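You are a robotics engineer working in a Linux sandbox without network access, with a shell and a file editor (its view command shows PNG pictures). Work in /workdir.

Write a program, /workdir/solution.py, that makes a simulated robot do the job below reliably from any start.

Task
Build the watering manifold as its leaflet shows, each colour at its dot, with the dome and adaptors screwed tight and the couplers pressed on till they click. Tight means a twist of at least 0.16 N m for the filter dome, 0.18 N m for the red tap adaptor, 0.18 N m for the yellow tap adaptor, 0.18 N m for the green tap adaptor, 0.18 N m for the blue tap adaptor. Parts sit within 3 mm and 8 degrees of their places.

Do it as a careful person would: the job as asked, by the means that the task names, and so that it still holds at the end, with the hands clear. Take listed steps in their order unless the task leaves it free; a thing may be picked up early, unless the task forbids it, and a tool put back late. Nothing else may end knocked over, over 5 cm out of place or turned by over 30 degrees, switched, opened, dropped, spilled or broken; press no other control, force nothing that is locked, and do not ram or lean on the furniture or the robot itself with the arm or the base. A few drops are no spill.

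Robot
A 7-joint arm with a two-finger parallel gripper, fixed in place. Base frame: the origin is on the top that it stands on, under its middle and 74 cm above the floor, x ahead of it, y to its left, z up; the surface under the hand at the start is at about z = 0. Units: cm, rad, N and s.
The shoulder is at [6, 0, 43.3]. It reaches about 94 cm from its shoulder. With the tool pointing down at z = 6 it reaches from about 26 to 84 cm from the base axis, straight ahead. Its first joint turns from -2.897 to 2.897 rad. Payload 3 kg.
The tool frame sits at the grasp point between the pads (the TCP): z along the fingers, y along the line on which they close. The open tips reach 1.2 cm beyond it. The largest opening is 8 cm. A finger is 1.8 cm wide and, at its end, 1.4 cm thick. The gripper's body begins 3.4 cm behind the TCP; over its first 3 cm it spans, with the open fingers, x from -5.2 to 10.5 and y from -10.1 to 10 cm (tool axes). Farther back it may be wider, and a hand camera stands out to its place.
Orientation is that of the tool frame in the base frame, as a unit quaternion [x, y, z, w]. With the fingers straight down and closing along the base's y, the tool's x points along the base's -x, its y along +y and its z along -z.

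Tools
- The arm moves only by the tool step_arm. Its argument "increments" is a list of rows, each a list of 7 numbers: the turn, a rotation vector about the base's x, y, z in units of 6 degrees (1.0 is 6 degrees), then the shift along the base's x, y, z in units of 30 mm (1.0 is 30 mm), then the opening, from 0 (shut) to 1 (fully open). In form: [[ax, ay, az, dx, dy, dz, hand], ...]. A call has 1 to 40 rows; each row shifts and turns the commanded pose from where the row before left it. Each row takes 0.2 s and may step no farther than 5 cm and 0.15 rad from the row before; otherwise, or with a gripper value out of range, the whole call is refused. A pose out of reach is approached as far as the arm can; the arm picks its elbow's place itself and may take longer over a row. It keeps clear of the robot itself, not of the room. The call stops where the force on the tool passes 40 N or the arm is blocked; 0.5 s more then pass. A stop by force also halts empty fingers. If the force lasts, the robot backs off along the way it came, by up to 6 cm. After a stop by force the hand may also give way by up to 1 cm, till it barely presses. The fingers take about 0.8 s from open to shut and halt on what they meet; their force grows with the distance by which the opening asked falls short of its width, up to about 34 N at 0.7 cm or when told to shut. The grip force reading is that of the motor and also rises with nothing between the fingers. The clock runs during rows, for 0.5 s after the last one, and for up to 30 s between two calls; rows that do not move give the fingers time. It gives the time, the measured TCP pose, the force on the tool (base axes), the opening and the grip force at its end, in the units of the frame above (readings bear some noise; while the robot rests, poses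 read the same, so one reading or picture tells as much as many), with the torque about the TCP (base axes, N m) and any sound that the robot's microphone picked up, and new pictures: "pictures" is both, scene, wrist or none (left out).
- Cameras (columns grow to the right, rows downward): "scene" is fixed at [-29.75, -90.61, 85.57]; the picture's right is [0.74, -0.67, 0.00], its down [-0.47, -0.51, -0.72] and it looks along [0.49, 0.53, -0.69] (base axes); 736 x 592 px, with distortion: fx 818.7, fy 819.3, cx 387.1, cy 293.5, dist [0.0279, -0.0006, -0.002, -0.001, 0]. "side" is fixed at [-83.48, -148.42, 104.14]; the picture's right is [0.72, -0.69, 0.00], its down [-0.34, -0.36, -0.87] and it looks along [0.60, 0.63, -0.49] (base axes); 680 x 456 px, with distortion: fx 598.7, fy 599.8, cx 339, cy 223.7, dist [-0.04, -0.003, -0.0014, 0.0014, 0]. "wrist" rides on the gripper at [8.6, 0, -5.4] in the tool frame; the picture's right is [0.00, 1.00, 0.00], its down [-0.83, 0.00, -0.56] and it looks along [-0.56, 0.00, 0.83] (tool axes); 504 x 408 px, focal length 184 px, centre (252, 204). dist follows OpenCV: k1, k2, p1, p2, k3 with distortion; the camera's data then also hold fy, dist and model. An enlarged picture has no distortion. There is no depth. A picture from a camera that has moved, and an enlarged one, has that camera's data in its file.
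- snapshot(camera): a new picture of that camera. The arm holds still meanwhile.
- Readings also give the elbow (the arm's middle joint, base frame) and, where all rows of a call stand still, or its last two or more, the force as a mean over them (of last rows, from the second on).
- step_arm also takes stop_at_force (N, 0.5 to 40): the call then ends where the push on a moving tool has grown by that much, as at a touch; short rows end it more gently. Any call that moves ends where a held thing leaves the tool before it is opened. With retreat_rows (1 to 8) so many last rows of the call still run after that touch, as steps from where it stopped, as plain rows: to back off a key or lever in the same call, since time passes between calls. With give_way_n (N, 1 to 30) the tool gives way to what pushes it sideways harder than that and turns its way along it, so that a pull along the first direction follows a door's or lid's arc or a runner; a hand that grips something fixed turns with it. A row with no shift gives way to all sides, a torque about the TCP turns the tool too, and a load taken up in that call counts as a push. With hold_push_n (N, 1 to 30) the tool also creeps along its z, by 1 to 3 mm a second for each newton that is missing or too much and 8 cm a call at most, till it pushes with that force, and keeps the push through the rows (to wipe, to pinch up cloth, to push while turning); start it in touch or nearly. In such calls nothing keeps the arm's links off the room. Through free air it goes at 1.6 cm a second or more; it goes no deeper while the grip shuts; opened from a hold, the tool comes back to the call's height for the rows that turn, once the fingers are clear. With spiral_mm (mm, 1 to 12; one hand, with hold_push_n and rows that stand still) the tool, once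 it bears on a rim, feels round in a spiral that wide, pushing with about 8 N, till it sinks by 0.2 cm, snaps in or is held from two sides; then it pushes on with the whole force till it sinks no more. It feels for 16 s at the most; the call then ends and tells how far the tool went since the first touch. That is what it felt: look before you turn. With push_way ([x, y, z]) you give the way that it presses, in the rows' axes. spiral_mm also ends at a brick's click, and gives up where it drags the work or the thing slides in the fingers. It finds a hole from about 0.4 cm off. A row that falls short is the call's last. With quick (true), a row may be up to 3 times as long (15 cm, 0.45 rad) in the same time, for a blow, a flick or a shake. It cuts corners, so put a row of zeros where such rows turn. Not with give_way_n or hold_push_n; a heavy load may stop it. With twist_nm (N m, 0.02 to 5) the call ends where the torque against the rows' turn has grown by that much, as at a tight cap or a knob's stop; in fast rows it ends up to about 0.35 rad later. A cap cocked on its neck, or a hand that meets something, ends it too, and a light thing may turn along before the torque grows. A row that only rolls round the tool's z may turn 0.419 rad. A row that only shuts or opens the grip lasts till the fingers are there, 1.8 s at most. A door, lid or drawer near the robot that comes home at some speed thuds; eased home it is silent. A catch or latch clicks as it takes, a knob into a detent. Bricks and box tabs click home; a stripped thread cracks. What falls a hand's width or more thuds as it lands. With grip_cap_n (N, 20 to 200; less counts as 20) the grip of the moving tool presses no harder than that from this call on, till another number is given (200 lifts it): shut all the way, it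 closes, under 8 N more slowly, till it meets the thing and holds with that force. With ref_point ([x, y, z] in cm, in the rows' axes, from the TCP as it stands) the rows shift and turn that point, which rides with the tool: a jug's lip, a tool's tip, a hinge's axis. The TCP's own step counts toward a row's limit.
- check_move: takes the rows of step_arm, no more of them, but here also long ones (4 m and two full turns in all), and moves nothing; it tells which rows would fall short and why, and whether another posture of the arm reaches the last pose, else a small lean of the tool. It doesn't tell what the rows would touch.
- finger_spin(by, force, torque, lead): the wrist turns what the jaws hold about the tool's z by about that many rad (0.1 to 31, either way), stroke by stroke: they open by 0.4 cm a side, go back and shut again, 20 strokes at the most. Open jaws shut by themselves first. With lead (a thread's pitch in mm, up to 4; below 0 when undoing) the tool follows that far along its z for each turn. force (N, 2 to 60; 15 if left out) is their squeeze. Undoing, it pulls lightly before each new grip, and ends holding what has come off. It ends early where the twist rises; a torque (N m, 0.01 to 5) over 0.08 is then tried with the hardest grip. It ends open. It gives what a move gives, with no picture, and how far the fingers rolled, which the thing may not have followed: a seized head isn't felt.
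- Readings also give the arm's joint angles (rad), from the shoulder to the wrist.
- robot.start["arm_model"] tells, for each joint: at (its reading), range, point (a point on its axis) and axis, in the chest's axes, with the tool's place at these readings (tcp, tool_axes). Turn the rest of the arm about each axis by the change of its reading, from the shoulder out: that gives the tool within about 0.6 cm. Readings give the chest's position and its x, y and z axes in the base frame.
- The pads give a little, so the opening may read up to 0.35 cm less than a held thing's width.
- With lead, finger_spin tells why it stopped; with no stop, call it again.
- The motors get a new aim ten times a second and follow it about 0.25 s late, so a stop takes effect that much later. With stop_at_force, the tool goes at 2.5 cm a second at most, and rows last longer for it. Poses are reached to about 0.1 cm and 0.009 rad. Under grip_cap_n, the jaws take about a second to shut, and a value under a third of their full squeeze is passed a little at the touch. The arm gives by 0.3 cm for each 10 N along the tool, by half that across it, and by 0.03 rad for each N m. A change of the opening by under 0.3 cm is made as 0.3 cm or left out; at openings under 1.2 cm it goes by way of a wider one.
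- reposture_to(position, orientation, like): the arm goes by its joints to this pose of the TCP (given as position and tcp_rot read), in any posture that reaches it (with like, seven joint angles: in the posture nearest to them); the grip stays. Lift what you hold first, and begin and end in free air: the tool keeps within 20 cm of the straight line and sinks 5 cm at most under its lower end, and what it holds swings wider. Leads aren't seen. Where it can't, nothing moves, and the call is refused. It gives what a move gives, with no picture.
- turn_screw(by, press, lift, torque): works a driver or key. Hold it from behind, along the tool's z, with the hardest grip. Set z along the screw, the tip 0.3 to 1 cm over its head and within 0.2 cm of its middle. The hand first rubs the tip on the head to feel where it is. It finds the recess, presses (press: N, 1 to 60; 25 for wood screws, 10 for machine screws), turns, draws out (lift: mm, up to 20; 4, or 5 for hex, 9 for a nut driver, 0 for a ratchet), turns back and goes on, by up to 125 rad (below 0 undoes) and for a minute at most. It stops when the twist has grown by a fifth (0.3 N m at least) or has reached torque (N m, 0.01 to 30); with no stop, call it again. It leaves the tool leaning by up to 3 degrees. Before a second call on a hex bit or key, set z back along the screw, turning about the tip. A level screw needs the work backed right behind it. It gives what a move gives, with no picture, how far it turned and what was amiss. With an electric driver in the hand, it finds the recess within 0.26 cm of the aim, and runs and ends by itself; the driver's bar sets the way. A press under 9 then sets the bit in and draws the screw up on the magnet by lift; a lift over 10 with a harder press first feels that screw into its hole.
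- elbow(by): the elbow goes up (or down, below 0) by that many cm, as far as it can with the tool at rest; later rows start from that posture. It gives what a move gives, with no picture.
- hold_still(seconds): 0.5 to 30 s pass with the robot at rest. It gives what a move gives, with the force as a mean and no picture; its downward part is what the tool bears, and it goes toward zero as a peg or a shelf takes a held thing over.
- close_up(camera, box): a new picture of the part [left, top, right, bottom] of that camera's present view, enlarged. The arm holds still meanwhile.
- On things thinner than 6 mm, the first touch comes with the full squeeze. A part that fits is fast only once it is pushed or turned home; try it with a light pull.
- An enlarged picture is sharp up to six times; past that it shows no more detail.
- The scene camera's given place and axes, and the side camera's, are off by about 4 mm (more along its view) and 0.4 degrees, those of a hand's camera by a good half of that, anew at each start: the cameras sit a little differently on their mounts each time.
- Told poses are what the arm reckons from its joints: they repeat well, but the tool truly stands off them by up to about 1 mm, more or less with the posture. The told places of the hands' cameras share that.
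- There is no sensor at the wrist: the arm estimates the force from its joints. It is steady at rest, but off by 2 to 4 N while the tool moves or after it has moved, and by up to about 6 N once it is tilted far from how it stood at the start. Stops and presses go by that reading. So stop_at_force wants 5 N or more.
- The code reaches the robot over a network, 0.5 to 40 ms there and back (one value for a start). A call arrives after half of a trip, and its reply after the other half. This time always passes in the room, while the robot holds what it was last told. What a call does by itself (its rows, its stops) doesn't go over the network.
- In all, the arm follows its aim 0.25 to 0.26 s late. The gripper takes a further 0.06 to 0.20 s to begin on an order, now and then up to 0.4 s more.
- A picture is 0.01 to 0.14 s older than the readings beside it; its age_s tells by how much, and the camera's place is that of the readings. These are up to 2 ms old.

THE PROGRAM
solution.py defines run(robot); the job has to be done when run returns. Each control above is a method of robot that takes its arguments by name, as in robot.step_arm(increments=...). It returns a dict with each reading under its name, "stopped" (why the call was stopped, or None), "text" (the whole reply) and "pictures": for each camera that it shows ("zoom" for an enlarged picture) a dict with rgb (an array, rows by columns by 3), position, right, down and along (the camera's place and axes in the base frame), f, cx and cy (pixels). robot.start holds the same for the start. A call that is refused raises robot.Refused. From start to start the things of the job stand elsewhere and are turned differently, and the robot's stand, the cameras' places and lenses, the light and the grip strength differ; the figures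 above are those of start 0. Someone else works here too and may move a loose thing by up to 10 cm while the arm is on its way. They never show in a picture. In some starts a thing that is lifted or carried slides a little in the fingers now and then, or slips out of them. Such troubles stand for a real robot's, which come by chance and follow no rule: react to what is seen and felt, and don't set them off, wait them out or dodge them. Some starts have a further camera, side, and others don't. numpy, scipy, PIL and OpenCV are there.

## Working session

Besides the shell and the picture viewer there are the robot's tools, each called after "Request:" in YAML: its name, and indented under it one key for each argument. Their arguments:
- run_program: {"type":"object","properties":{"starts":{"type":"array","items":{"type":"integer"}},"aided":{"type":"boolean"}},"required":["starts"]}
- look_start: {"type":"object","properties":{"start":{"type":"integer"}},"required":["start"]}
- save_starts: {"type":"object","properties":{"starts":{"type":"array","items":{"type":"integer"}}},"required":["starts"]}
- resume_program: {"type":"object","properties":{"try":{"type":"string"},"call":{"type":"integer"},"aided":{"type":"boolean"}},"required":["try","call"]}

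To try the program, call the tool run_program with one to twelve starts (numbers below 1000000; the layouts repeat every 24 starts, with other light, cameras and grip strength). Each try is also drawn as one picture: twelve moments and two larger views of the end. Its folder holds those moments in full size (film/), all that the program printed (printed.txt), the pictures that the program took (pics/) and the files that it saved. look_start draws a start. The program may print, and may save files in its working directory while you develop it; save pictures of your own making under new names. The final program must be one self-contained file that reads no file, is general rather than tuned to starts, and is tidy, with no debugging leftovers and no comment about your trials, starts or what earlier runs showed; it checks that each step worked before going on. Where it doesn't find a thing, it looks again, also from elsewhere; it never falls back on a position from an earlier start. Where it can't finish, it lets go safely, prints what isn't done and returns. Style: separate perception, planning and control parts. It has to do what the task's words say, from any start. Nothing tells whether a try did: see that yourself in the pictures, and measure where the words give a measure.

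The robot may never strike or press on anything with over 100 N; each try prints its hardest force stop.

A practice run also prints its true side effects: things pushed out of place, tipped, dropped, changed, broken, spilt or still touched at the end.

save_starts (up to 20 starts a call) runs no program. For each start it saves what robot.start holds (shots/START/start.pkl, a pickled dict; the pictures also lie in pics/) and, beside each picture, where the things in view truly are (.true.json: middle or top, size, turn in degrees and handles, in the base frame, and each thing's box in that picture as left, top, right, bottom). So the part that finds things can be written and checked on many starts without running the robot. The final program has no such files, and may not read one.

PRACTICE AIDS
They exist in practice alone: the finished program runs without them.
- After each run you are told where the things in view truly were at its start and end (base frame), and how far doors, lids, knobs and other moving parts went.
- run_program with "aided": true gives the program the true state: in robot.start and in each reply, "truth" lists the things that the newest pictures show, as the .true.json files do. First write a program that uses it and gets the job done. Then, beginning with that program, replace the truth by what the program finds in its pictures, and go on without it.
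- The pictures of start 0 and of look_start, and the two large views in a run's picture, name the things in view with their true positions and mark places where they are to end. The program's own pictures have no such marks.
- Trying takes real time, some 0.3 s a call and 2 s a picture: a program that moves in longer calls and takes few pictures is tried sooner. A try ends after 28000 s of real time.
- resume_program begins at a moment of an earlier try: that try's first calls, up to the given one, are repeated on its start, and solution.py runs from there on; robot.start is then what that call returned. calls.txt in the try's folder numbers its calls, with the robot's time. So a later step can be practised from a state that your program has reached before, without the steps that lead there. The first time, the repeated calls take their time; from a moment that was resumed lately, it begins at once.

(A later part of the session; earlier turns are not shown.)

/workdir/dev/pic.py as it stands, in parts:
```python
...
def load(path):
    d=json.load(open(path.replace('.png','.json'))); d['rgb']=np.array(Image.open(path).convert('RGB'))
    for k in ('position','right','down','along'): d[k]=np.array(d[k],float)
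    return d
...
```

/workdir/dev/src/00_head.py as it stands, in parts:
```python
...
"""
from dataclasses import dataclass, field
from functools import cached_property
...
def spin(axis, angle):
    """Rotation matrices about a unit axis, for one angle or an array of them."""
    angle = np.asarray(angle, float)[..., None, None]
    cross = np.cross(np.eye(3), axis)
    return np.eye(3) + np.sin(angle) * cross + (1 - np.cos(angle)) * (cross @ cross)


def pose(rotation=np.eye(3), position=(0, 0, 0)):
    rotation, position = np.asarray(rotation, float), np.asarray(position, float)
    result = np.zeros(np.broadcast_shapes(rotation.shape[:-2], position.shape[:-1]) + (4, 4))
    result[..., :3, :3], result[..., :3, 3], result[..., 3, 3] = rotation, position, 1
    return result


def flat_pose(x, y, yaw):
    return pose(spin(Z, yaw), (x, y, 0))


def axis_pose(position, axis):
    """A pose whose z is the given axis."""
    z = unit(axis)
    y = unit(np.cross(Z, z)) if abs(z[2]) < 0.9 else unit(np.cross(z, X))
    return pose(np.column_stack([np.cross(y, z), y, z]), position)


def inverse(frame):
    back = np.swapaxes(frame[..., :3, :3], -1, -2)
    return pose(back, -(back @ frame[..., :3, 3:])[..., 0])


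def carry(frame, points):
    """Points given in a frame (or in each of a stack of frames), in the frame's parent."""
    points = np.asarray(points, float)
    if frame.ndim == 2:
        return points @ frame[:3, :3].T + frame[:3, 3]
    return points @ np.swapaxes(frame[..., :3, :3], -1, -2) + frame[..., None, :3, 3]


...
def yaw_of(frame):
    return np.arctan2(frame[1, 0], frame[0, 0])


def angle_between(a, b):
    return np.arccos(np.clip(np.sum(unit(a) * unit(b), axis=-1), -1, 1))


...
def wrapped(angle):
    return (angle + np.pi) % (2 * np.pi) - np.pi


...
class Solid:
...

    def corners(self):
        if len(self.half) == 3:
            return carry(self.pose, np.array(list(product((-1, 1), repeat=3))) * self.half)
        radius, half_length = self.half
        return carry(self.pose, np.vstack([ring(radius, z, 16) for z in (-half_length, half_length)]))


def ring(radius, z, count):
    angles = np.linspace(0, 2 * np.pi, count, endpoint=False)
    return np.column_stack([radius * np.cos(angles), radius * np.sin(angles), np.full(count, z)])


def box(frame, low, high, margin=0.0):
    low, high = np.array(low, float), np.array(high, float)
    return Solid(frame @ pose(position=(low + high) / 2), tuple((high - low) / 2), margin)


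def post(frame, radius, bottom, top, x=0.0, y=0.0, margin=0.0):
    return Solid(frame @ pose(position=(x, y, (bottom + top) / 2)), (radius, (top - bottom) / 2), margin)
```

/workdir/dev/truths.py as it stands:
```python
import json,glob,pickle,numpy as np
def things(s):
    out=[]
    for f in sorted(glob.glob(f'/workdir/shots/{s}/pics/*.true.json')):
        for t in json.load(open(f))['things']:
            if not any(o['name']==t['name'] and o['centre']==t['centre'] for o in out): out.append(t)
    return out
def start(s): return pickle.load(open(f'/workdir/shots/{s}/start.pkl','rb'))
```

View /workdir/dev/m1.png

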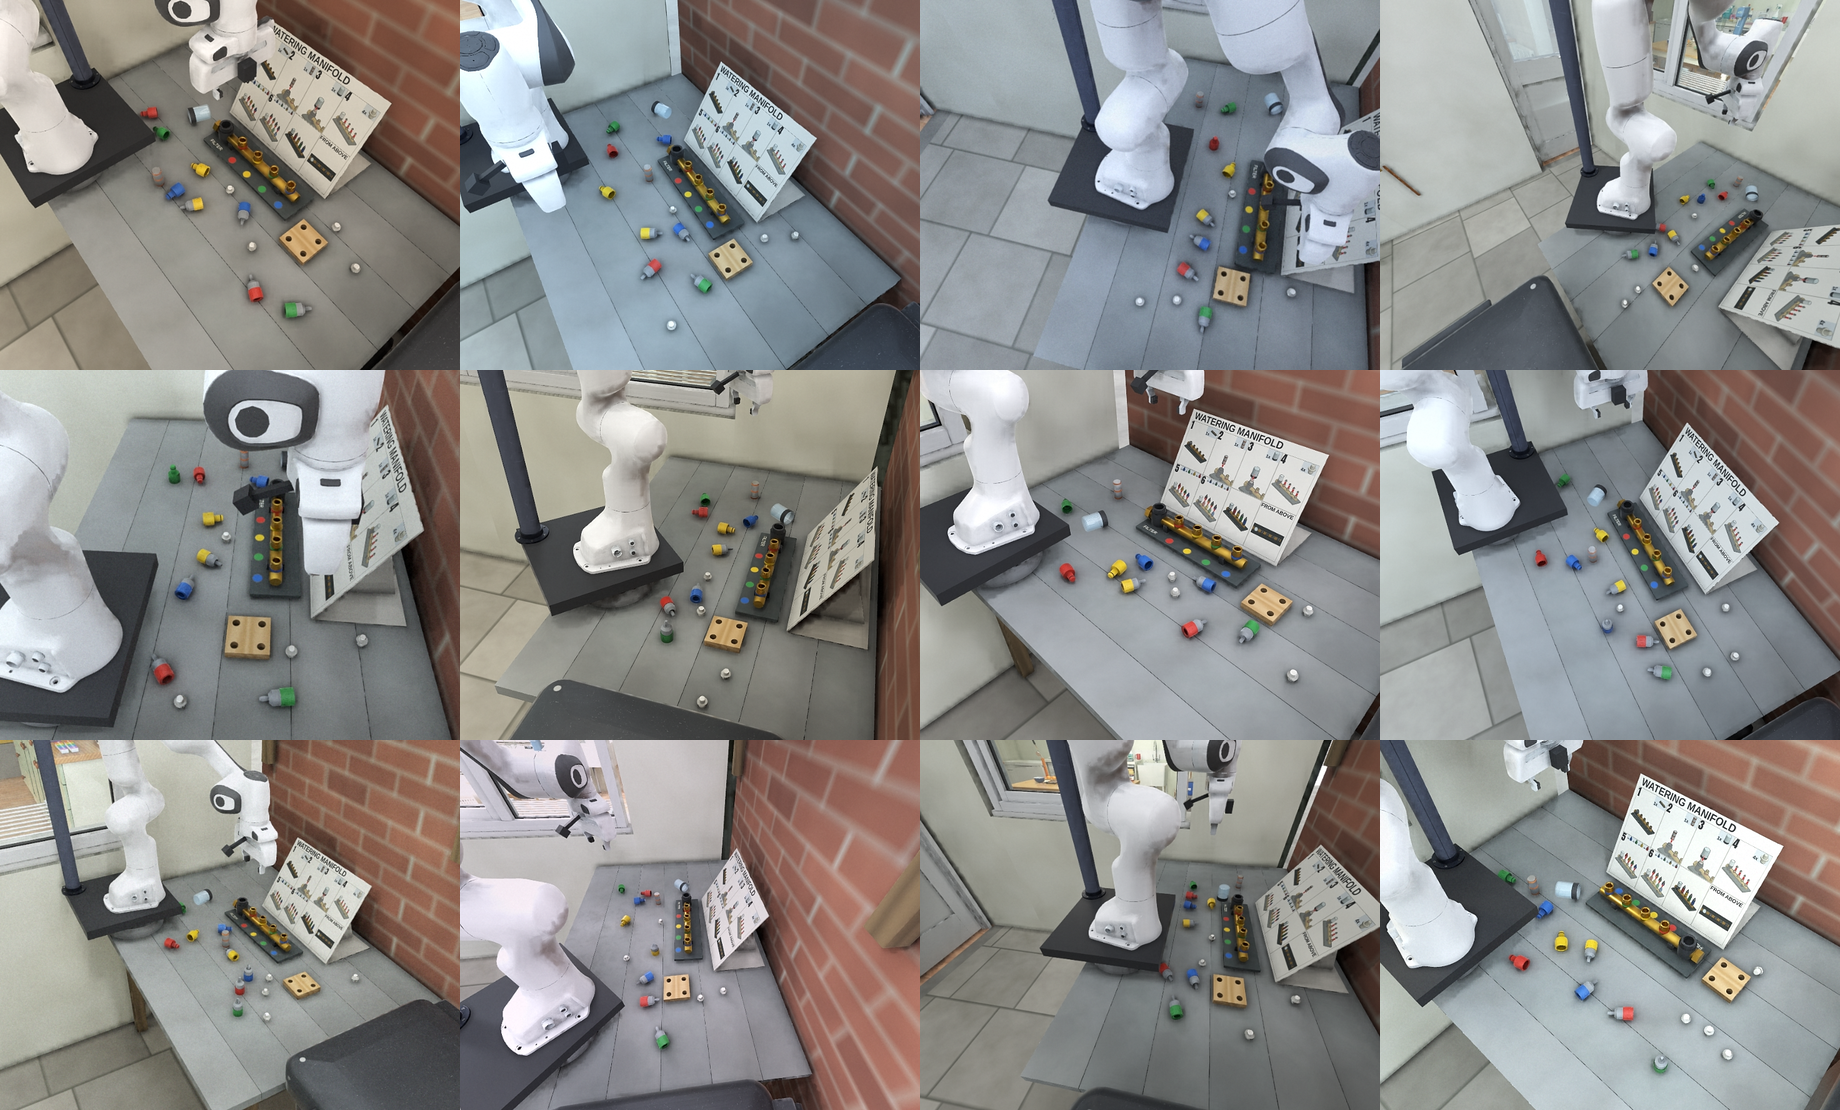

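View /workdir/dev/m2.png

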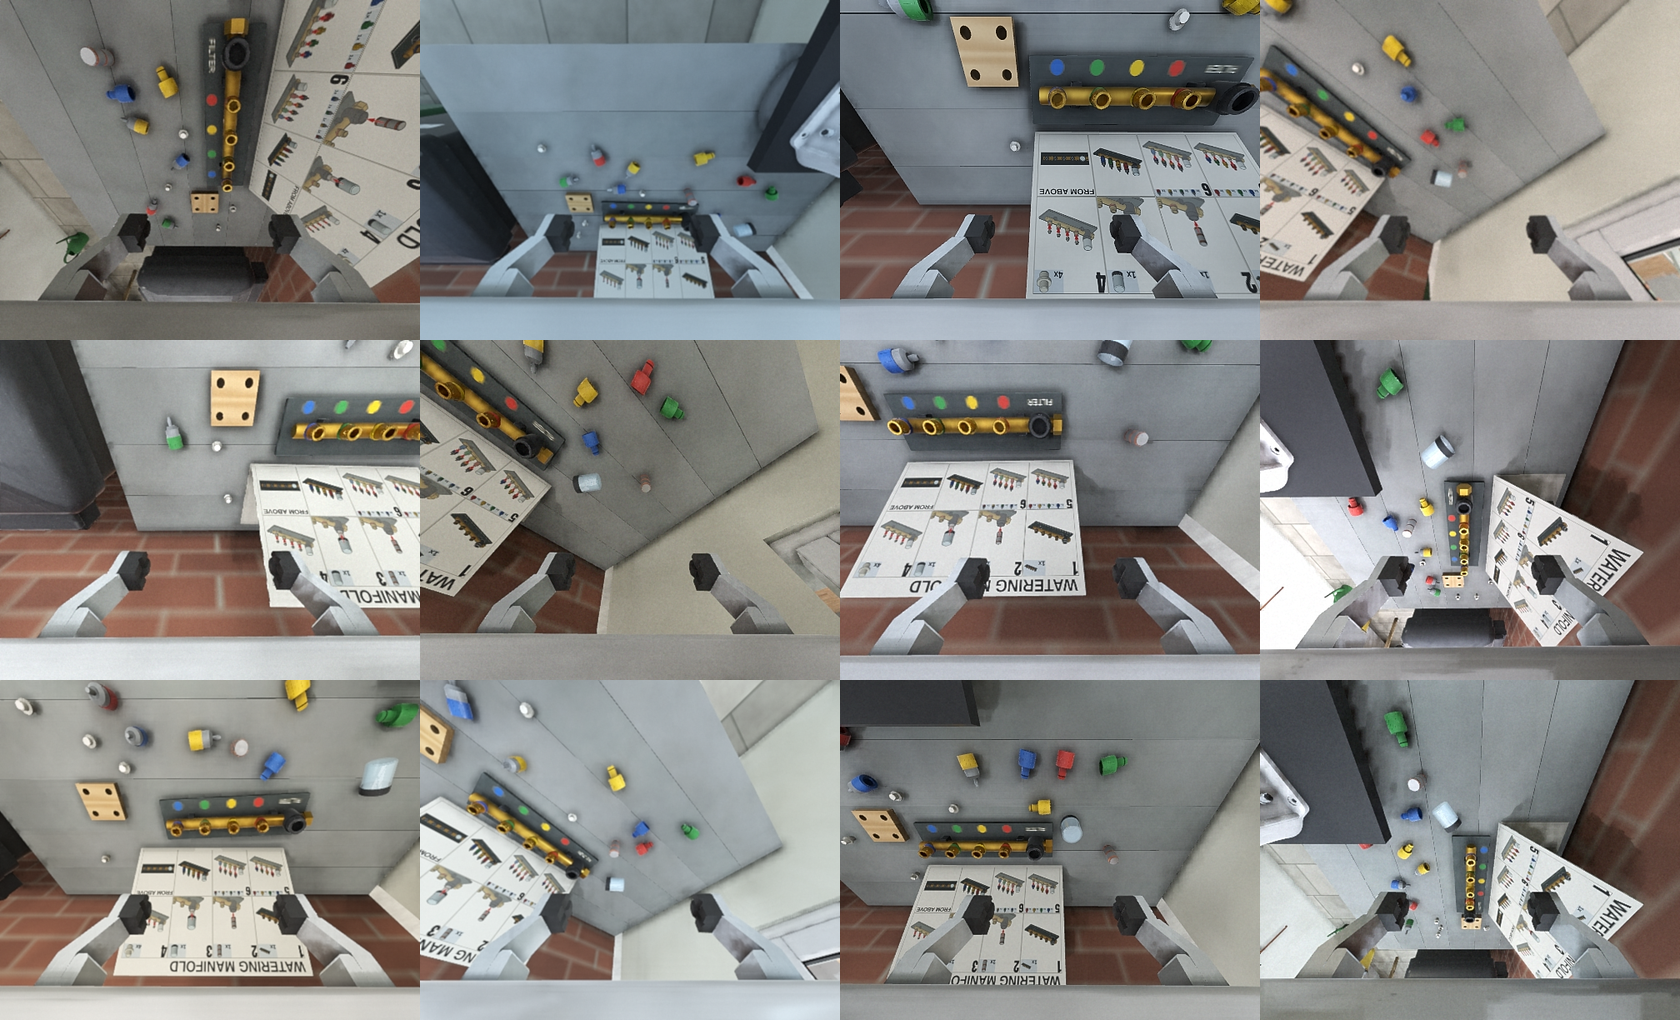

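```bash
cd /workdir/dev; cat > t7.py <<'E'
from truths import *
import cv2
np.set_printoptions(precision=2,suppress=True,linewidth=200)
from collections import defaultdict
res=defaultdict(list)
for s in range(14):
    st=start(s)
    for cam in ('scene','wrist'):
        rgb=st['pictures'][cam]['rgb'].astype(float)
        for t in json.load(open(f'/workdir/shots/{s}/pics/000_{cam}.true.json'))['things']:
            if t['name'] in('leaflet','watering manifold'): continue
            l,u,r,b=t['box']
            if l<6 or u<6 or r>rgb.shape[1]-6 or b>rgb.shape[0]-6 or r-l<14: continue
            big=rgb[max(u-15,0):b+15,max(l-15,0):r+15].reshape(-1,3); ref=np.median(big,axis=0)
            rel=rgb[u:b,l:r].reshape(-1,3)/ref; L=rel.mean(1); c=rel/L[:,None]
            a=(2*c[:,0]-c[:,1]-c[:,2])/3; bb=(c[:,1]-c[:,2])/np.sqrt(3); sat=np.hypot(a,bb)
            n=t['name']
            if 'insert' in n and 'block' not in n: m=L>np.percentile(L,88)
            elif 'dome' in n: m=(L>np.percentile(L,70))
            elif 'screen' in n: m=sat>np.percentile(sat,95)
            else: m=sat>np.percentile(sat,78)
            res[n].append([np.degrees(np.arctan2(np.median(bb[m]),np.median(a[m]))),np.median(sat[m]),np.median(L[m])])
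for n,v in sorted(res.items()):
    v=np.array(v); print('%-22s'%n,len(v),'hue',np.percentile(v[:,0],[0,10,50,90,100]).round(),'sat',np.percentile(v[:,1],[0,10,50,90,100]),'L',np.percentile(v[:,2],[0,10,50,90,100]))
E
python3 t7.py
```

```text
Traceback (most recent call last):
  File "/workdir/dev/t7.py", line 12, in <module>
    l,u,r,b=t['box']
            ~^^^^^^^
KeyError: 'box'
```

```bash
cd /workdir/dev; sed -i "s/if t\['name'\] in('leaflet','watering manifold'): continue/if t['name'] in('leaflet','watering manifold') or 'box' not in t: continue/" t7.py; python3 t7.py
```

```text
blue hose coupler      21 hue [-144. -143. -141. -138. -138.] sat [0.15 0.4  0.52 0.65 0.75] L [0.3  0.45 0.81 0.92 0.97]
blue tap adaptor       21 hue [-144. -142. -140. -138. -138.] sat [0.39 0.52 0.61 0.71 0.97] L [0.23 0.46 0.7  0.86 0.9 ]
filter dome            23 hue [-158. -157. -151. -145.  157.] sat [0.03 0.05 0.07 0.1  0.12] L [1.39 1.42 1.52 1.61 1.73]
filter screen          18 hue [ 8. 11. 16. 19. 21.] sat [0.08 0.17 0.26 0.41 0.43] L [0.57 0.69 0.82 0.91 1.04]
flow insert            39 hue [nan nan nan nan nan] sat [nan nan nan nan nan] L [nan nan nan nan nan]
green hose coupler     18 hue [126. 126. 128. 130. 132.] sat [0.28 0.37 0.42 0.48 0.51] L [0.38 0.53 0.73 0.78 0.81]
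green tap adaptor      17 hue [122. 126. 128. 130. 132.] sat [0.17 0.4  0.48 0.68 1.16] L [0.08 0.26 0.62 0.75 0.83]
insert block           4 hue [25. 25. 29. 31. 31.] sat [0.23 0.24 0.26 0.28 0.28] L [0.77 0.88 1.14 1.2  1.21]
red hose coupler       16 hue [1. 2. 3. 3. 3.] sat [0.63 0.65 0.75 0.86 0.88] L [0.49 0.56 0.77 0.87 0.92]
red tap adaptor        23 hue [1. 1. 2. 3. 3.] sat [0.55 0.71 0.83 1.16 1.45] L [0.21 0.22 0.54 0.79 0.84]
yellow hose coupler    22 hue [45. 46. 47. 50. 50.] sat [0.53 0.56 0.6  0.65 0.68] L [0.55 0.81 1.1  1.18 1.22]
yellow tap adaptor     22 hue [44. 46. 47. 49. 49.] sat [0.59 0.63 0.68 0.87 0.95] L [0.33 0.39 0.86 1.06 1.14]
numpy/_core/fromnumeric.py:3860: RuntimeWarning: Mean of empty slice.
  return _methods._mean(a, axis=axis, dtype=dtype,
numpy/_core/_methods.py:144: RuntimeWarning: invalid value encountered in scalar divide
  ret = ret.dtype.type(ret / rcount)
```

```bash
cd /workdir/dev; cat cal0.py | head -70; python3 - <<'E'
import pickle
L=pickle.load(open('/workdir/runs/005_start0/log.pkl','rb'))
print([(i,l[0]) for i,l in enumerate(L)])
print({k:(v if k!='rgb' else v.shape) for k,v in L[0][1].items()})
st=pickle.load(open('/workdir/shots/1/start.pkl','rb'))
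for c in st['pictures']: print(c,{k:(v if k!='rgb' else v.shape) for k,v in st['pictures'][c].items()})
print(list(st))
E
```

```text
from pic import *; from base import *
from scipy.optimize import least_squares
L=pickle.load(open('../runs/005_start0/log.pkl','rb'))
def corr(d,x):
    R=np.column_stack([d['right'],d['down'],d['along']]); u,_,vt=np.linalg.svd(R); R=u@vt
    e=dict(d); e['position']=d['position']+R@x[:3]; R=R@Rot.from_rotvec(x[3:6]).as_matrix()
    e['right'],e['down'],e['along']=R.T; return e
def dot(d,P):
    s=40
    im=rectify(d,P,[1,0,0],[0,1,0],(-1.8,1.8),(-1.8,1.8),s,grid=0).astype(float)
    uv=proj(d,np.array(P)+np.array([[1.8,1.8,0],[-1.8,1.8,0],[1.8,-1.8,0],[-1.8,-1.8,0]]))
    if (uv<0).any() or (uv[:,0]>504).any() or (uv[:,1]>408).any(): return None
    c=np.median(im[62:82,62:82].reshape(-1,3),0); 
    dist=np.linalg.norm(im-c,axis=2); m=(dist<0.5*np.linalg.norm(c-np.median(im[:5].reshape(-1,3),0))).astype(np.uint8)
    n,lab=cv2.connectedComponents(m); m=lab==lab[72,72]; ys,xs=np.nonzero(m)
    r=np.sqrt(m.sum()/np.pi)/s
    if abs(r-1.1)>.15: print('r',r); return None
    return proj(d,np.array(P)+[xs.mean()/s-1.8,ys.mean()/s-1.8,0]),r
def M(x,u,v,z):
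    a=x[2]; return np.array([x[0]+u*np.cos(a)-v*np.sin(a),x[1]+u*np.sin(a)+v*np.cos(a),z])
if __name__=='__main__':
    m0=[39.4,-32.4,np.radians(-86)]
    Image.fromarray(np.vstack([rectify(L[i][1],M(m0,0,0,1),M(m0,1,0,0)-M(m0,0,0,0),-(M(m0,0,1,0)-M(m0,0,0,0)),(-20,20),(-7,7),30) for i in (4,)])).save('m1.png')
    obs=[]
    for i in range(8):
        for k in range(4):
            o=dot(L[i][1],M(m0,-6+6.55*k,-3.9,1.0))
            if o: obs.append((i,k,o[0]))
    def res(x): return np.concatenate([(proj(corr(L[i][1],x[:6]),M(x[6:9],x[9]*k,0,x[10]))-uv)/L[i][1]['f']*22 for i,k,uv in obs]+[x[:3]/.25*.02,x[3:6]/.005*.02])
    r=least_squares(res,np.r_[np.zeros(6),M(m0,-6,-3.9,1)[:2],m0[2],6.5,1]); print(r.x,np.degrees(r.x[3:6]),np.degrees(r.x[8]),np.std(r.fun)); print(r.fun)
    pickle.dump(r.x,open('cal0.pkl','wb'))
[(0, 'M'), (1, 'M'), (2, 'M'), (3, 'M'), (4, 'M'), (5, 'M'), (6, 'M1'), (7, 'M2'), (8, 'M3'), (9, 'dome'), (10, 'adaptor'), (11, 'coupler'), (12, 'adaptor'), (13, 'coupler'), (14, 'insert'), (15, 'insert'), (16, 'coupler_up'), (17, 'screen')]
{'position': array([ 33.9 , -35.01,  25.72]), 'right': array([-7.e-04,  1.e+00,  3.e-04]), 'down': array([8.274e-01, 4.000e-04, 5.617e-01]), 'along': array([ 5.617e-01,  6.000e-04, -8.274e-01]), 'f': 372.2, 'cx': 251.8, 'cy': 373.5, 'age_s': 0.036, 'rgb': (408, 504, 3)}
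scene {'position': array([84.24, -3.7 , 89.35]), 'right': array([0.6337, 0.7736, 0.    ]), 'down': array([ 0.6389, -0.5233, -0.5639]), 'along': array([-0.4362,  0.3573, -0.8259]), 'f': 615.7, 'cx': 387.1, 'cy': 293.5, 'fy': 616.2, 'dist': array([ 0.0279, -0.0006, -0.002 , -0.001 ,  0.    ]), 'model': 'radial', 'age_s': 0.092, 'rgb': (592, 736, 3)}
wrist {'position': array([23.74, 36.31, 36.87]), 'right': array([0.e+00, 1.e+00, 6.e-04]), 'down': array([ 8.270e-01, -3.000e-04,  5.621e-01]), 'along': array([ 5.621e-01,  4.000e-04, -8.270e-01]), 'f': 183.7, 'cx': 252.0, 'cy': 204.0, 'age_s': 0.02, 'rgb': (408, 504, 3)}
side {'position': array([124.34, -27.8 , 147.96]), 'right': array([0.5638, 0.8259, 0.    ]), 'down': array([ 0.6766, -0.4619, -0.5735]), 'along': array([-0.4736,  0.3233, -0.8192]), 'f': 598.7, 'cx': 339.0, 'cy': 223.7, 'fy': 599.8, 'dist': array([-0.04  , -0.003 , -0.0014,  0.0014,  0.    ]), 'model': 'radial', 'age_s': 0.116, 'rgb': (456, 680, 3)}
['stopped', 'text', 'time_s', 'position', 'tcp_rot', 'force', 'wrist_torque', 'width', 'grasp_force', 'joint angles', 'elbow', 'chest position', 'chest axes', 'pictures', 'arm_model']
```

```bash
cd /workdir/dev; cat > src/10_kit.py <<'E'
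# ======================================================================================
# The kit and the bench
# ======================================================================================

COLOURS = ('red', 'yellow', 'green', 'blue')


@dataclass(eq=False)
class Shape:
    """A turned part. Its outline runs from the middle of its bottom round to that of its top,
    as (radius, height, paint of the face that starts there); 'own' is the part's own colour."""
    name: str
    outline: tuple
    rests: tuple        # tilts of the axis, in degrees, at which it stays put on the bench
    barrel: tuple       # radius, bottom and top of the stretch that is gripped from the side
    hold: float         # height of the TCP over the part's bottom when it is held from above

    @cached_property
    def profile(self):
        return np.array([corner[:2] for corner in self.outline], float)

    @cached_property
    def length(self):
        return self.profile[:, 1].max()

    @cached_property
    def radius(self):
        return self.profile[:, 0].max()

    @cached_property
    def middle(self):
        return np.array([0, 0, self.length / 2])

    @cached_property
    def hull(self):
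        return np.vstack([ring(radius, z, 12) for radius, z in self.profile if radius > 0])

    def resting(self, place, tilt, heading, level=0.0):
        """The pose with its middle over a place, its axis tilted towards a heading, on a level surface."""
        axis = spin(Z, heading) @ (np.sin(tilt), 0, np.cos(tilt))
        lowest = np.min((self.profile[:, 1] - self.length / 2) * np.cos(tilt) - self.profile[:, 0] * np.sin(tilt))
        return axis_pose(np.array([*place[:2], level - lowest]) - self.length / 2 * axis, axis)


SCREEN = Shape('filter screen', (
    (0, 0, 'light'), (1.12, 0, 'light'), (1.25, 0.15, 'orange'), (1.25, 0.6, 'grey'), (1.25, 2.8, 'orange'),
    (1.25, 3.2, 'grey'), (1.25, 5.4, 'orange'), (1.25, 5.85, 'light'), (1.12, 6.0, 'light'), (0, 6.0, None)),
    rests=(0, 90), barrel=(1.25, 0.0, 6.0), hold=5.2)
DOME = Shape('filter dome', (
    (0, 1.5, 'dim'), (2.05, 1.5, 'black'), (2.05, 0, 'black'), (2.4, 0, 'black'), (2.4, 1.6, 'black'),
    (2.3, 1.7, 'pale'), (2.3, 6.1, 'pale'), (2.0, 6.4, 'pale'), (0, 6.4, None)),
    rests=(0, 90, 180), barrel=(2.4, 0.0, 6.2), hold=5.0)
INSERT = Shape('flow insert', (
    (0, 0, 'white'), (0.62, 0, 'white'), (0.72, 0.1, 'white'), (0.72, 1.15, 'white'), (1.1, 1.15, 'white'),
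    (1.1, 1.45, 'white'), (0.65, 1.45, 'white'), (0.65, 2.4, 'white'), (0.57, 2.5, 'white'), (0, 2.5, None)),
    rests=(0, 71, 116, 180), barrel=(1.1, 1.15, 1.45), hold=2.8)
ADAPTOR = Shape('tap adaptor', (
    (0, 2.0, 'own'), (1.3, 2.0, 'own'), (1.3, 0, 'own'), (1.6, 0, 'own'), (1.6, 2.5, 'own'), (1.48, 2.7, 'own'),
    (0.78, 2.7, 'own'), (0.78, 4.25, 'black'), (0.78, 4.5, 'own'), (0.78, 4.7, 'own'), (0.55, 5.0, 'own'),
    (0, 5.0, None)),
    rests=(0, 90), barrel=(1.6, 0.0, 2.5), hold=2.3)
COUPLER = Shape('hose coupler', (
    (0, 2.3, 'dim'), (0.9, 2.3, 'own'), (0.9, 0, 'own'), (1.5, 0, 'own'), (1.5, 2.4, 'own'), (1.36, 2.4, 'grey'),
    (1.36, 3.7, 'grey'), (0.8, 4.35, 'grey'), (0.36, 4.35, 'grey'), (0.42, 5.45, 'grey'), (0.3, 6.0, 'grey'),
    (0, 6.0, None)),
    rests=(0, 90), barrel=(1.5, 0.0, 3.7), hold=3.7)


@dataclass(eq=False)
class Part:
    shape: Shape
    colour: str
    pose: np.ndarray
    match: float = 1.0      # how well it agreed with the picture

    @property
    def axis(self):
        return self.pose[:3, 2]

    @property
    def middle(self):
        return carry(self.pose, self.shape.middle)

    @property
    def tilt(self):
        return angle_between(self.axis, Z)

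    def solids(self, margin=0.0):
        profile = self.shape.profile
        thin = profile[:, 0] < 0.6 * self.shape.radius
        waist = profile[~thin, 1].max()
        pieces = [post(self.pose, self.shape.radius, 0, waist, margin=margin)]
        if waist < self.shape.length:
            pieces.append(post(self.pose, profile[thin & (profile[:, 1] > waist), 0].max(), waist,
                               self.shape.length, margin=margin))
        return pieces


# The manifold's frame lies under its middle, x running from the filter to the last outlet.
PLATE_TOP = 1.5
RIM_HEIGHT = 7.5
HOUSING_X = -13.5
OUTLET_X = np.array([-6.0, 0.5, 7.0, 13.5])
DOTS = np.array([(x, -4.0, PLATE_TOP) for x in OUTLET_X])
DOT_RADIUS = 1.1

# The bench's frame lies at the middle of the leaflet's foot, y pointing behind the leaflet.
LEAFLET_WIDTH, LEAFLET_HEIGHT, LEAFLET_LEAN = 42.0, 29.7, 0.47
BENCH_HALF_WIDTH, BENCH_FRONT, BENCH_BACK = 55.0, -58.0, 19.0
BLOCK_HEIGHT = 1.8


def manifold_solids(frame):
    return ([box(frame, (-18, -5.5, 0), (18, 5.5, PLATE_TOP)), box(frame, (-18, -1.9, 0), (17, 1.9, 5.5)),
             post(frame, 2.3, 0, 5.9, x=HOUSING_X), post(frame, 1.95, 0, RIM_HEIGHT, x=HOUSING_X)]
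            + [post(frame, 1.35, 0, RIM_HEIGHT, x=x) for x in OUTLET_X])


def leaflet_face(bench):
    """A frame in the leaflet's face: x along its foot, y up its slope, z towards the reader."""
    return bench @ pose(spin(X, np.pi / 2 - LEAFLET_LEAN))


def room_solids(bench):
    half = LEAFLET_WIDTH / 2
    return [box(bench, (-300, -300, -50), (300, 300, 0)),
            box(leaflet_face(bench), (-half, 0, -9), (half, LEAFLET_HEIGHT, 0), margin=0.5),
            box(bench, (-300, BENCH_BACK, 0), (300, 300, 300)),
            box(bench, (-300, -300, 0), (-BENCH_HALF_WIDTH, 300, 300)),
            box(bench, (BENCH_HALF_WIDTH, -300, 0), (300, 300, 40))]


E
cat > src/20_view.py <<'E'
# ======================================================================================
# Perception: pictures and paints
# ======================================================================================

HUES = {'red': 2, 'orange': 20, 'wood': 29, 'brass': 42, 'yellow': 47, 'green': 128, 'blue': -140}
OPPONENTS = np.array([[2 / 3, 0], [-1 / 3, 3 ** -0.5], [-1 / 3, -3 ** -0.5]], np.float32)


def ramp(value, start, end):
    return np.clip((value - start) / (end - start), 0, 1)


def lookup(image, pixels):
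    """Bilinear samples of an image; nan outside it."""
    flat = np.nan_to_num(pixels.reshape(-1, 2) - 0.5, nan=-9).astype(np.float32)
    count, width = len(flat), 1024
    flat = np.vstack([flat, np.zeros((-count % width, 2), np.float32)]).reshape(-1, width, 2)
    values = cv2.remap(image, flat, None, cv2.INTER_LINEAR, borderMode=cv2.BORDER_CONSTANT, borderValue=(np.nan,) * 4)
    return values.reshape(-1, *image.shape[2:])[:count].reshape(pixels.shape[:-1] + image.shape[2:])


@dataclass
class View:
    """A picture with its camera, whose pose has x to the right, y down and z along the view."""
    rgb: np.ndarray
    camera: np.ndarray
    focal: np.ndarray
    centre: np.ndarray
    distortion: tuple = (0,) * 5
    clear_rows: float = np.inf      # farther down the hand itself is in the picture

    @classmethod
    def of(cls, picture):
        axes = Rotation.from_matrix(np.column_stack([picture[key] for key in ('right', 'down', 'along')]))
        return cls(np.asarray(picture['rgb'], np.float32), pose(axes.as_matrix(), picture['position']),
                   np.array([picture['f'], picture.get('fy', picture['f'])], float),
                   np.array([picture['cx'], picture['cy']], float), tuple(picture.get('dist', (0,) * 5)))

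    @property
    def eye(self):
        return self.camera[:3, 3]

    @property
    def size(self):
        return np.array(self.rgb.shape[1::-1])

    def project(self, points):
        local = (points - self.eye) @ self.camera[:3, :3]
        depth = np.where(local[..., 2] > 0.3 * np.linalg.norm(local, axis=-1), local[..., 2], np.nan)
        x, y = local[..., 0] / depth, local[..., 1] / depth
        if any(self.distortion):
            k1, k2, p1, p2, k3 = self.distortion
            r2 = np.minimum(x * x + y * y, 3.0)
            gain = 1 + r2 * (k1 + r2 * (k2 + r2 * k3))
            x, y = (x * gain + 2 * p1 * x * y + p2 * (r2 + 2 * x * x),
                    y * gain + 2 * p2 * x * y + p1 * (r2 + 2 * y * y))
        return np.stack([x, y], axis=-1) * self.focal + self.centre

    def rays(self, pixels):
        """Directions through pixels of a view without distortion."""
        slopes = (pixels - self.centre) / self.focal
        return np.concatenate([slopes, np.ones_like(slopes[..., :1])], axis=-1) @ self.camera[:3, :3].T

    def on_level(self, pixels, level):
        rays = self.rays(pixels)
        return self.eye + rays * ((level - self.eye[2]) / np.minimum(rays[..., 2:], -1e-6))

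    def shows(self, points, border=2):
        pixels = self.project(points)
        return ((pixels > border) & (pixels < np.minimum(self.size, (np.inf, self.clear_rows)) - border)).all(axis=-1)

    def colours(self, points):
        return np.where(self.shows(points, 1)[..., None], lookup(self.rgb, self.project(points)), np.nan)

    def patch(self, target, radius, scale):
        """The surroundings of a point, as a camera turned straight at it sees them at `scale` px a cm."""
        size = 2 * int(radius * scale)
        distance = np.linalg.norm(target - self.eye)
        patch = View(None, axis_pose(self.eye, target - self.eye), np.full(2, scale * distance), np.full(2, size / 2))
        pixels = np.stack(np.meshgrid(*[np.arange(size) + 0.5] * 2), axis=-1)
        coarser = self.focal[0] / ((target - self.eye) @ self.camera[:3, 2]) / scale
        rgb = cv2.GaussianBlur(self.rgb, (0, 0), 0.5 * coarser) if coarser > 1 else self.rgb
        patch.rgb = lookup(rgb, self.project(self.eye + patch.rays(pixels)))
        return patch


class Tints:
    """Lightness, saturation and hue of colours, measured against the grey of the bench."""

    def __init__(self, rgb, grey):
        relative = np.nan_to_num(rgb / grey, nan=1.0)
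        self.light = relative.mean(axis=-1)
        chroma = relative @ OPPONENTS / np.maximum(self.light, 0.2)[..., None]
        self.saturation = np.linalg.norm(chroma, axis=-1)
        self.hue = np.degrees(np.arctan2(chroma[..., 1], chroma[..., 0]))

    def near_hue(self, hue, tolerance):
        return ramp(np.abs((self.hue - hue + 180) % 360 - 180), 1.5 * tolerance, 0.75 * tolerance)

    def vivid(self, paint, tolerance=12):
        return ramp(self.saturation, 0.16, 0.32) * self.near_hue(HUES[paint], tolerance)

    def dark(self):
        return ramp(self.light, 0.8, 0.6) * ramp(self.saturation, 0.35, 0.25)


def usual_grey(rgb):
    """The median of the dull colours among these."""
    rgb = rgb.reshape(-1, 3)
    rgb = rgb[np.isfinite(rgb[:, 0])]
    dull = np.ptp(rgb, axis=1) < 0.4 * rgb.max(axis=1)
    return np.median(rgb[dull], axis=0) + 1 if dull.sum() > 20 else np.full(3, 128.0)


def level_grid(frame, low, high, step, level):
    xs, ys = (np.arange(a, b, step) for a, b in zip(low, high))
    return carry(frame, np.stack([*np.meshgrid(xs, ys), np.full((len(ys), len(xs)), level)], axis=-1))


def blobs(mask, least):
    """The connected pieces of a mask that have at least so many pixels, as masks."""
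    count, labels, stats, _ = cv2.connectedComponentsWithStats(mask.astype(np.uint8))
    return [labels == label for label in range(1, count) if stats[label, cv2.CC_STAT_AREA] >= least]


def hidden(eye, points, solids):
    """Which points lie behind or inside one of the solids, seen from the eye."""
    result = np.zeros(np.broadcast_shapes(np.shape(eye), points.shape)[:-1], bool)
    for solid in solids:
        result |= solid.cuts(eye, points)
    return result


# ======================================================================================
# Perception: manifold, leaflet and block
# ======================================================================================

def manifold_match(view, grey, frames):
    """How much a view looks like the manifold at each of these frames, from 0 to 1."""
    def tints(points):
        return Tints(view.colours(carry(frames, points)), grey)

    dots = tints(DOTS)
    between = OUTLET_X[:-1] + np.diff(OUTLET_X) / 2
    spots = np.max([dots.vivid(colour, 18) for colour in COLOURS], axis=0).mean(axis=-1)
    plate = tints([(x, -4.2, PLATE_TOP) for x in [*between, 16.3, -8.5]]).dark().mean(axis=-1)
    pipe = tints([(x, 0, 4.8) for x in [*between, -9.0]]).vivid('brass', 16).mean(axis=-1)
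    return spots * (0.3 + 0.7 * plate) * (0.2 + 0.8 * pipe)


def find_manifold(views):
    """The manifold's rough frame, from a row of dots in any of the views, or None."""
    step, spacing = 0.25, OUTLET_X[1] - OUTLET_X[0]
    grid = level_grid(pose(), (-70, -95), (95, 95), step, PLATE_TOP)
    best, best_match = None, 0.45
    for view in views:
        rgb = view.colours(grid)
        grey = usual_grey(rgb)
        tints = Tints(rgb, grey)
        spots = [grid[blob].mean(axis=0) for colour in COLOURS
                 for blob in blobs(tints.vivid(colour, 18) > 0.5, 1.0 / step ** 2) if blob.sum() < 9 / step ** 2]
        frames = []
        for a, b in product(spots, spots):
            gaps = np.linalg.norm(b - a) / spacing
            if 1 <= round(gaps) <= 3 and abs(gaps / round(gaps) - 1) < 0.1:
                row = flat_pose(*(a + b)[:2] / 2, np.arctan2(b[1] - a[1], b[0] - a[0]))
                frames += [row @ flat_pose(-x - round(gaps) * spacing / 2, -DOTS[0, 1], 0)
                           for x in OUTLET_X[:-round(gaps)]]
        if frames:
            matches = manifold_match(view, grey, np.array(frames))
            if matches.max() > best_match:
                best, best_match = frames[matches.argmax()], matches.max()
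    return best


def find_dots(view, manifold, reach):
    """The dots that a view shows whole, each within reach of its place: (number, colour, pixel)."""
    step, found = 0.04, []
    for number, dot in enumerate(DOTS):
        span = DOT_RADIUS + reach + 0.3
        grid = level_grid(manifold, dot[:2] - span, dot[:2] + span, step, PLATE_TOP)
        rgb = view.colours(grid)
        tints = Tints(rgb, usual_grey(rgb) * 2)
        for colour in COLOURS:
            for blob in blobs(tints.vivid(colour, 18) > 0.5, 2.5 / step ** 2):
                disc = dot_disc(np.nan_to_num(rgb), grid, grid[blob].mean(axis=0), step)
                if disc is not None and view.shows(disc + ring(DOT_RADIUS + 0.2, 0, 8)).all():
                    found.append((number, colour, view.project(disc)))
    return found


def dot_disc(rgb, grid, guess, step):
    """The middle of the disc about a guess, cut out halfway between its colour and the plate's."""
    distance = np.linalg.norm(grid - guess, axis=-1)
    inner = np.median(rgb[distance < 0.6 * DOT_RADIUS], axis=0)
    outer = np.median(rgb[np.abs(distance - DOT_RADIUS - 0.3) < 0.08], axis=0)
    share = (rgb - outer) @ (inner - outer) / max(np.sum((inner - outer) ** 2), 1.0)
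    points = grid[(share > 0.5) & (distance < DOT_RADIUS + 0.3)]
    if abs(np.sqrt(len(points) / np.pi) * step - DOT_RADIUS) > 0.13:
        return None
    spread = np.sqrt(np.linalg.eigvalsh(np.cov(points[:, :2].T)))
    return points.mean(axis=0) if spread[1] < 1.1 * spread[0] and spread[1] < 0.58 * DOT_RADIUS else None


def fit_manifold(manifold, sightings, with_mount=False):
    """The manifold's frame that explains sightings of dots, given as (view, dot's number, pixel).

    With `with_mount` the error in the hand camera's told pose is found too. Returns the frame, that
    error and the largest misfit in cm."""
    def unpack(x):
        mount = pose(Rotation.from_rotvec(x[7:]).as_matrix(), x[4:7]) if with_mount else pose()
        return manifold @ pose(spin(Z, x[3]), x[:3]), mount

    def misfits(x):
        frame, mount = unpack(x)
        return np.array([(replace(view, camera=view.camera @ mount).project(carry(frame, DOTS[number])) - pixel)
                         * np.linalg.norm(carry(frame, DOTS[number]) - view.eye) / view.focal
                         for view, number, pixel in sightings])

    leeway = np.array([5, 5, 0.002, 0.2] + [0.3] * 3 + [0.006] * 3) if with_mount else np.array([5, 5, 0.1, 0.1])
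    x = least_squares(lambda x: np.r_[misfits(x).ravel() / 0.015, x / leeway], 0 * leeway, x_scale=leeway).x
    return *unpack(x), np.abs(misfits(x)).max()


def find_bench(views, manifold):
    """The bench's frame, from the leaflet's outline on the far side of the manifold."""
    if manifold[:3, 1] @ manifold[:3, 3] < 0:
        manifold = manifold @ flat_pose(0, 0, np.pi)
    half, along = LEAFLET_WIDTH / 2, np.linspace(0.06, 0.94, 9)
    outline = np.array([((2 * t - 1) * half, y, 0) for y in (0, LEAFLET_HEIGHT) for t in along]
                       + [(x, t * LEAFLET_HEIGHT, 0) for x in (-half, half) for t in along])
    inward = np.repeat([Y, -Y, X, -X], len(along), axis=0)
    bench = manifold @ flat_pose(0, 9, 0)
    for spans, steps, gap in (((12, 6, 0.2), (1, 0.75, 0.025), 0.8), ((1.2, 1.2, 0.03), (0.3, 0.3, 0.01), 0.5)):
        frames = np.array([bench @ flat_pose(*offset)
                           for offset in product(*(np.arange(-s, s + 1e-6, d) for s, d in zip(spans, steps)))])
        total = np.zeros(len(frames))
        for view in views:
            inside, outside = (view.colours(carry(leaflet_face(frames), outline + side * gap * inward))[..., 1]
                               for side in (0.8, -1.2))
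            total += np.nansum(np.clip((inside - outside) / (inside + outside + 1), -0.15, 0.15), axis=1)
        bench = frames[total.argmax()]
    return bench


E
python3 - <<'E'
s=open('/workdir/dev/src/00_head.py').read()
s=s.replace("import dataclass, field","import dataclass, field, replace")
s=s.replace('''    def corners(self):
        if len(self.half) == 3:
            return carry(self.pose, np.array(list(product((-1, 1), repeat=3))) * self.half)
        radius, half_length = self.half
        return carry(self.pose, np.vstack([ring(radius, z, 16) for z in (-half_length, half_length)]))
''','''    def cuts(self, start, end):
        """Whether the straight lines from start to end pass through the solid."""
        start, end = ((points - self.pose[:3, 3]) @ self.pose[:3, :3] for points in (start, end))
        run, half = end - start + 1e-9, np.array(self.half) + self.margin
        sides = slice(0, 3) if len(half) == 3 else slice(2, 3)
        shares = np.stack([(sign * half[-(sides.stop - sides.start):] - start[..., sides]) / run[..., sides]
                           for sign in (-1, 1)])
        enter, leave = shares.min(axis=0).max(axis=-1), shares.max(axis=0).min(axis=-1)
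        if len(half) == 2:
            square = np.sum(run[..., :2] ** 2, axis=-1)
            nearest = -np.sum(start[..., :2] * run[..., :2], axis=-1) / square
            room = half[0] ** 2 - np.sum((start[..., :2] + nearest[..., None] * run[..., :2]) ** 2, axis=-1)
            chord = np.sign(room) * np.sqrt(np.abs(room) / square)
            enter, leave = np.maximum(enter, nearest - chord), np.minimum(leave, nearest + chord)
        return np.maximum(enter, 0) < np.minimum(leave, 1)
''')
open('/workdir/dev/src/00_head.py','w').write(s)
E
cat > lib.sh <<'E'
#!/bin/bash
cd /workdir/dev; cat src/*.py > lib.py
E
chmod +x lib.sh; ./lib.sh; cat > t8.py <<'E'
from lib import *
from truths import *
import time,sys
np.set_printoptions(precision=2,suppress=True,linewidth=200)
for s in map(int,sys.argv[1:]):
    T=things(s); st=start(s); t0=time.time()
    views=[View.of(p) for c,p in st['pictures'].items()]
    for v,c in zip(views,st['pictures']):
        if c=='wrist': v.clear_rows=240
    views=views[:2]
    each=[find_manifold([v]) is not None for v in views]
    M=find_manifold(views); t1=time.time(); B=find_bench(views,M)
    m=[t for t in T if 'manifold' in t['name']][0]; L=[t for t in T if t['name']=='leaflet']
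    out=''
    if L:
        F=flat_pose(*L[0]['centre'][:2],np.radians(L[0]['yaw']))@flat_pose(0,-9.65,0); D=inverse(F)@B; out=(D[:2,3],np.degrees(yaw_of(D)).round(1))
    print(s,each,M[:2,3]-m['centre'][:2],np.degrees(wrapped(yaw_of(M)-np.radians(m['yaw']))).round(1),'leaflet err',out,'base in bench',inverse(B)[:2,3],np.degrees(yaw_of(B)).round(1),'%.1f %.1f'%(t1-t0,time.time()-t1))
E
python3 t8.py $(seq 0 13)
```

```text
0 [True, True] [0.15 0.6 ] -0.1 leaflet err (array([-0.31,  0.18]), np.float64(-0.4)) base in bench [-34.13 -48.69] -90.4 0.8 0.4
1 [True, True] [-0.25  0.95] -0.7 leaflet err (array([0.2 , 0.74]), np.float64(-0.6)) base in bench [-34.48 -49.35] -0.6 0.7 0.4
2 [True, False] [ 0.21 -0.74] -0.3 leaflet err  base in bench [-34.84 -49.8 ] -90.3 0.7 0.4
3 [True, True] [ 0.32 -0.05] -0.6 leaflet err (array([-0.39,  0.39]), np.float64(-0.8)) base in bench [  7.29 -47.54] -90.8 0.7 0.4
4 [True, True] [-0.2  -0.36] 0.2 leaflet err  base in bench [ 21.9 -48.2] -135.6 0.7 0.4
5 [True, True] [ 1.23 -1.21] -0.3 leaflet err  base in bench [ 35.73 -46.92] -90.6 0.7 0.4
6 [False, True] [4.72 5.54] 1.9 leaflet err  base in bench [ 16.76 -47.98] -136.1 0.6 0.4
7 [True, True] [0.99 0.48] -0.3 leaflet err (array([-0.91,  1.91]), np.float64(-0.6)) base in bench [-34.01 -49.39] -89.6 0.7 0.4
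8 [True, False] [ 0.7  -0.31] -0.4 leaflet err (array([-0.08,  0.41]), np.float64(-0.5)) base in bench [-34.27 -48.99] -0.5 0.6 0.4
9 [True, True] [-0.49 -1.24] -0.3 leaflet err (array([1.13, 0.08]), np.float64(-0.1)) base in bench [-35.81 -48.42] -90.1 0.7 0.4
10 [True, True] [-0.01 -0.36] 0.2 leaflet err  base in bench [ 33.9  -48.82] -134.9 0.7 0.4
11 [True, True] [-0.48  1.34] 0.1 leaflet err (array([-0.76, -0.27]), np.float64(-0.4)) base in bench [ 16.33 -47.85] -90.4 0.7 0.4
12 [True, True] [ 0.12 -0.03] -0.3 leaflet err (array([1.32, 0.49]), np.float64(0.0)) base in bench [ 37.07 -47.85] -180.0 0.7 0.4Traceback (most recent call last):
  File "/workdir/dev/t8.py", line 12, in <module>
    M=find_manifold(views); t1=time.time(); B=find_bench(views,M)
                                              ~~~~~~~~~~^^^^^^^^^
  File "/workdir/dev/lib.py", line 495, in find_bench
    if manifold[:3, 1] @ manifold[:3, 3] < 0:
       ~~~~~~~~^^^^^^^
TypeError: 'NoneType' object is not subscriptable
```

```bash
cd /workdir/dev; cat > t9.py <<'E'
from lib import *
from truths import *
import sys
from PIL import Image
np.set_printoptions(precision=2,suppress=True,linewidth=200)
rows=[]
for s in (6,13,2,8):
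    T=things(s); st=start(s); m=[t for t in T if 'manifold' in t['name']][0]; M=flat_pose(*m['centre'][:2],np.radians(m['yaw']))
    row=[]
    for c in ('scene','wrist'):
        v=View.of(st['pictures'][c])
        if c=='wrist': v.clear_rows=240
        g=level_grid(M,(-22,-9),(22,9),0.07,1.5); row.append(np.nan_to_num(v.colours(g))[::-1])
    rows.append(np.hstack(row))
Image.fromarray(np.vstack(rows).astype(np.uint8)).save('m1.png')
E
python3 t9.py
```

```text
(no output)
```

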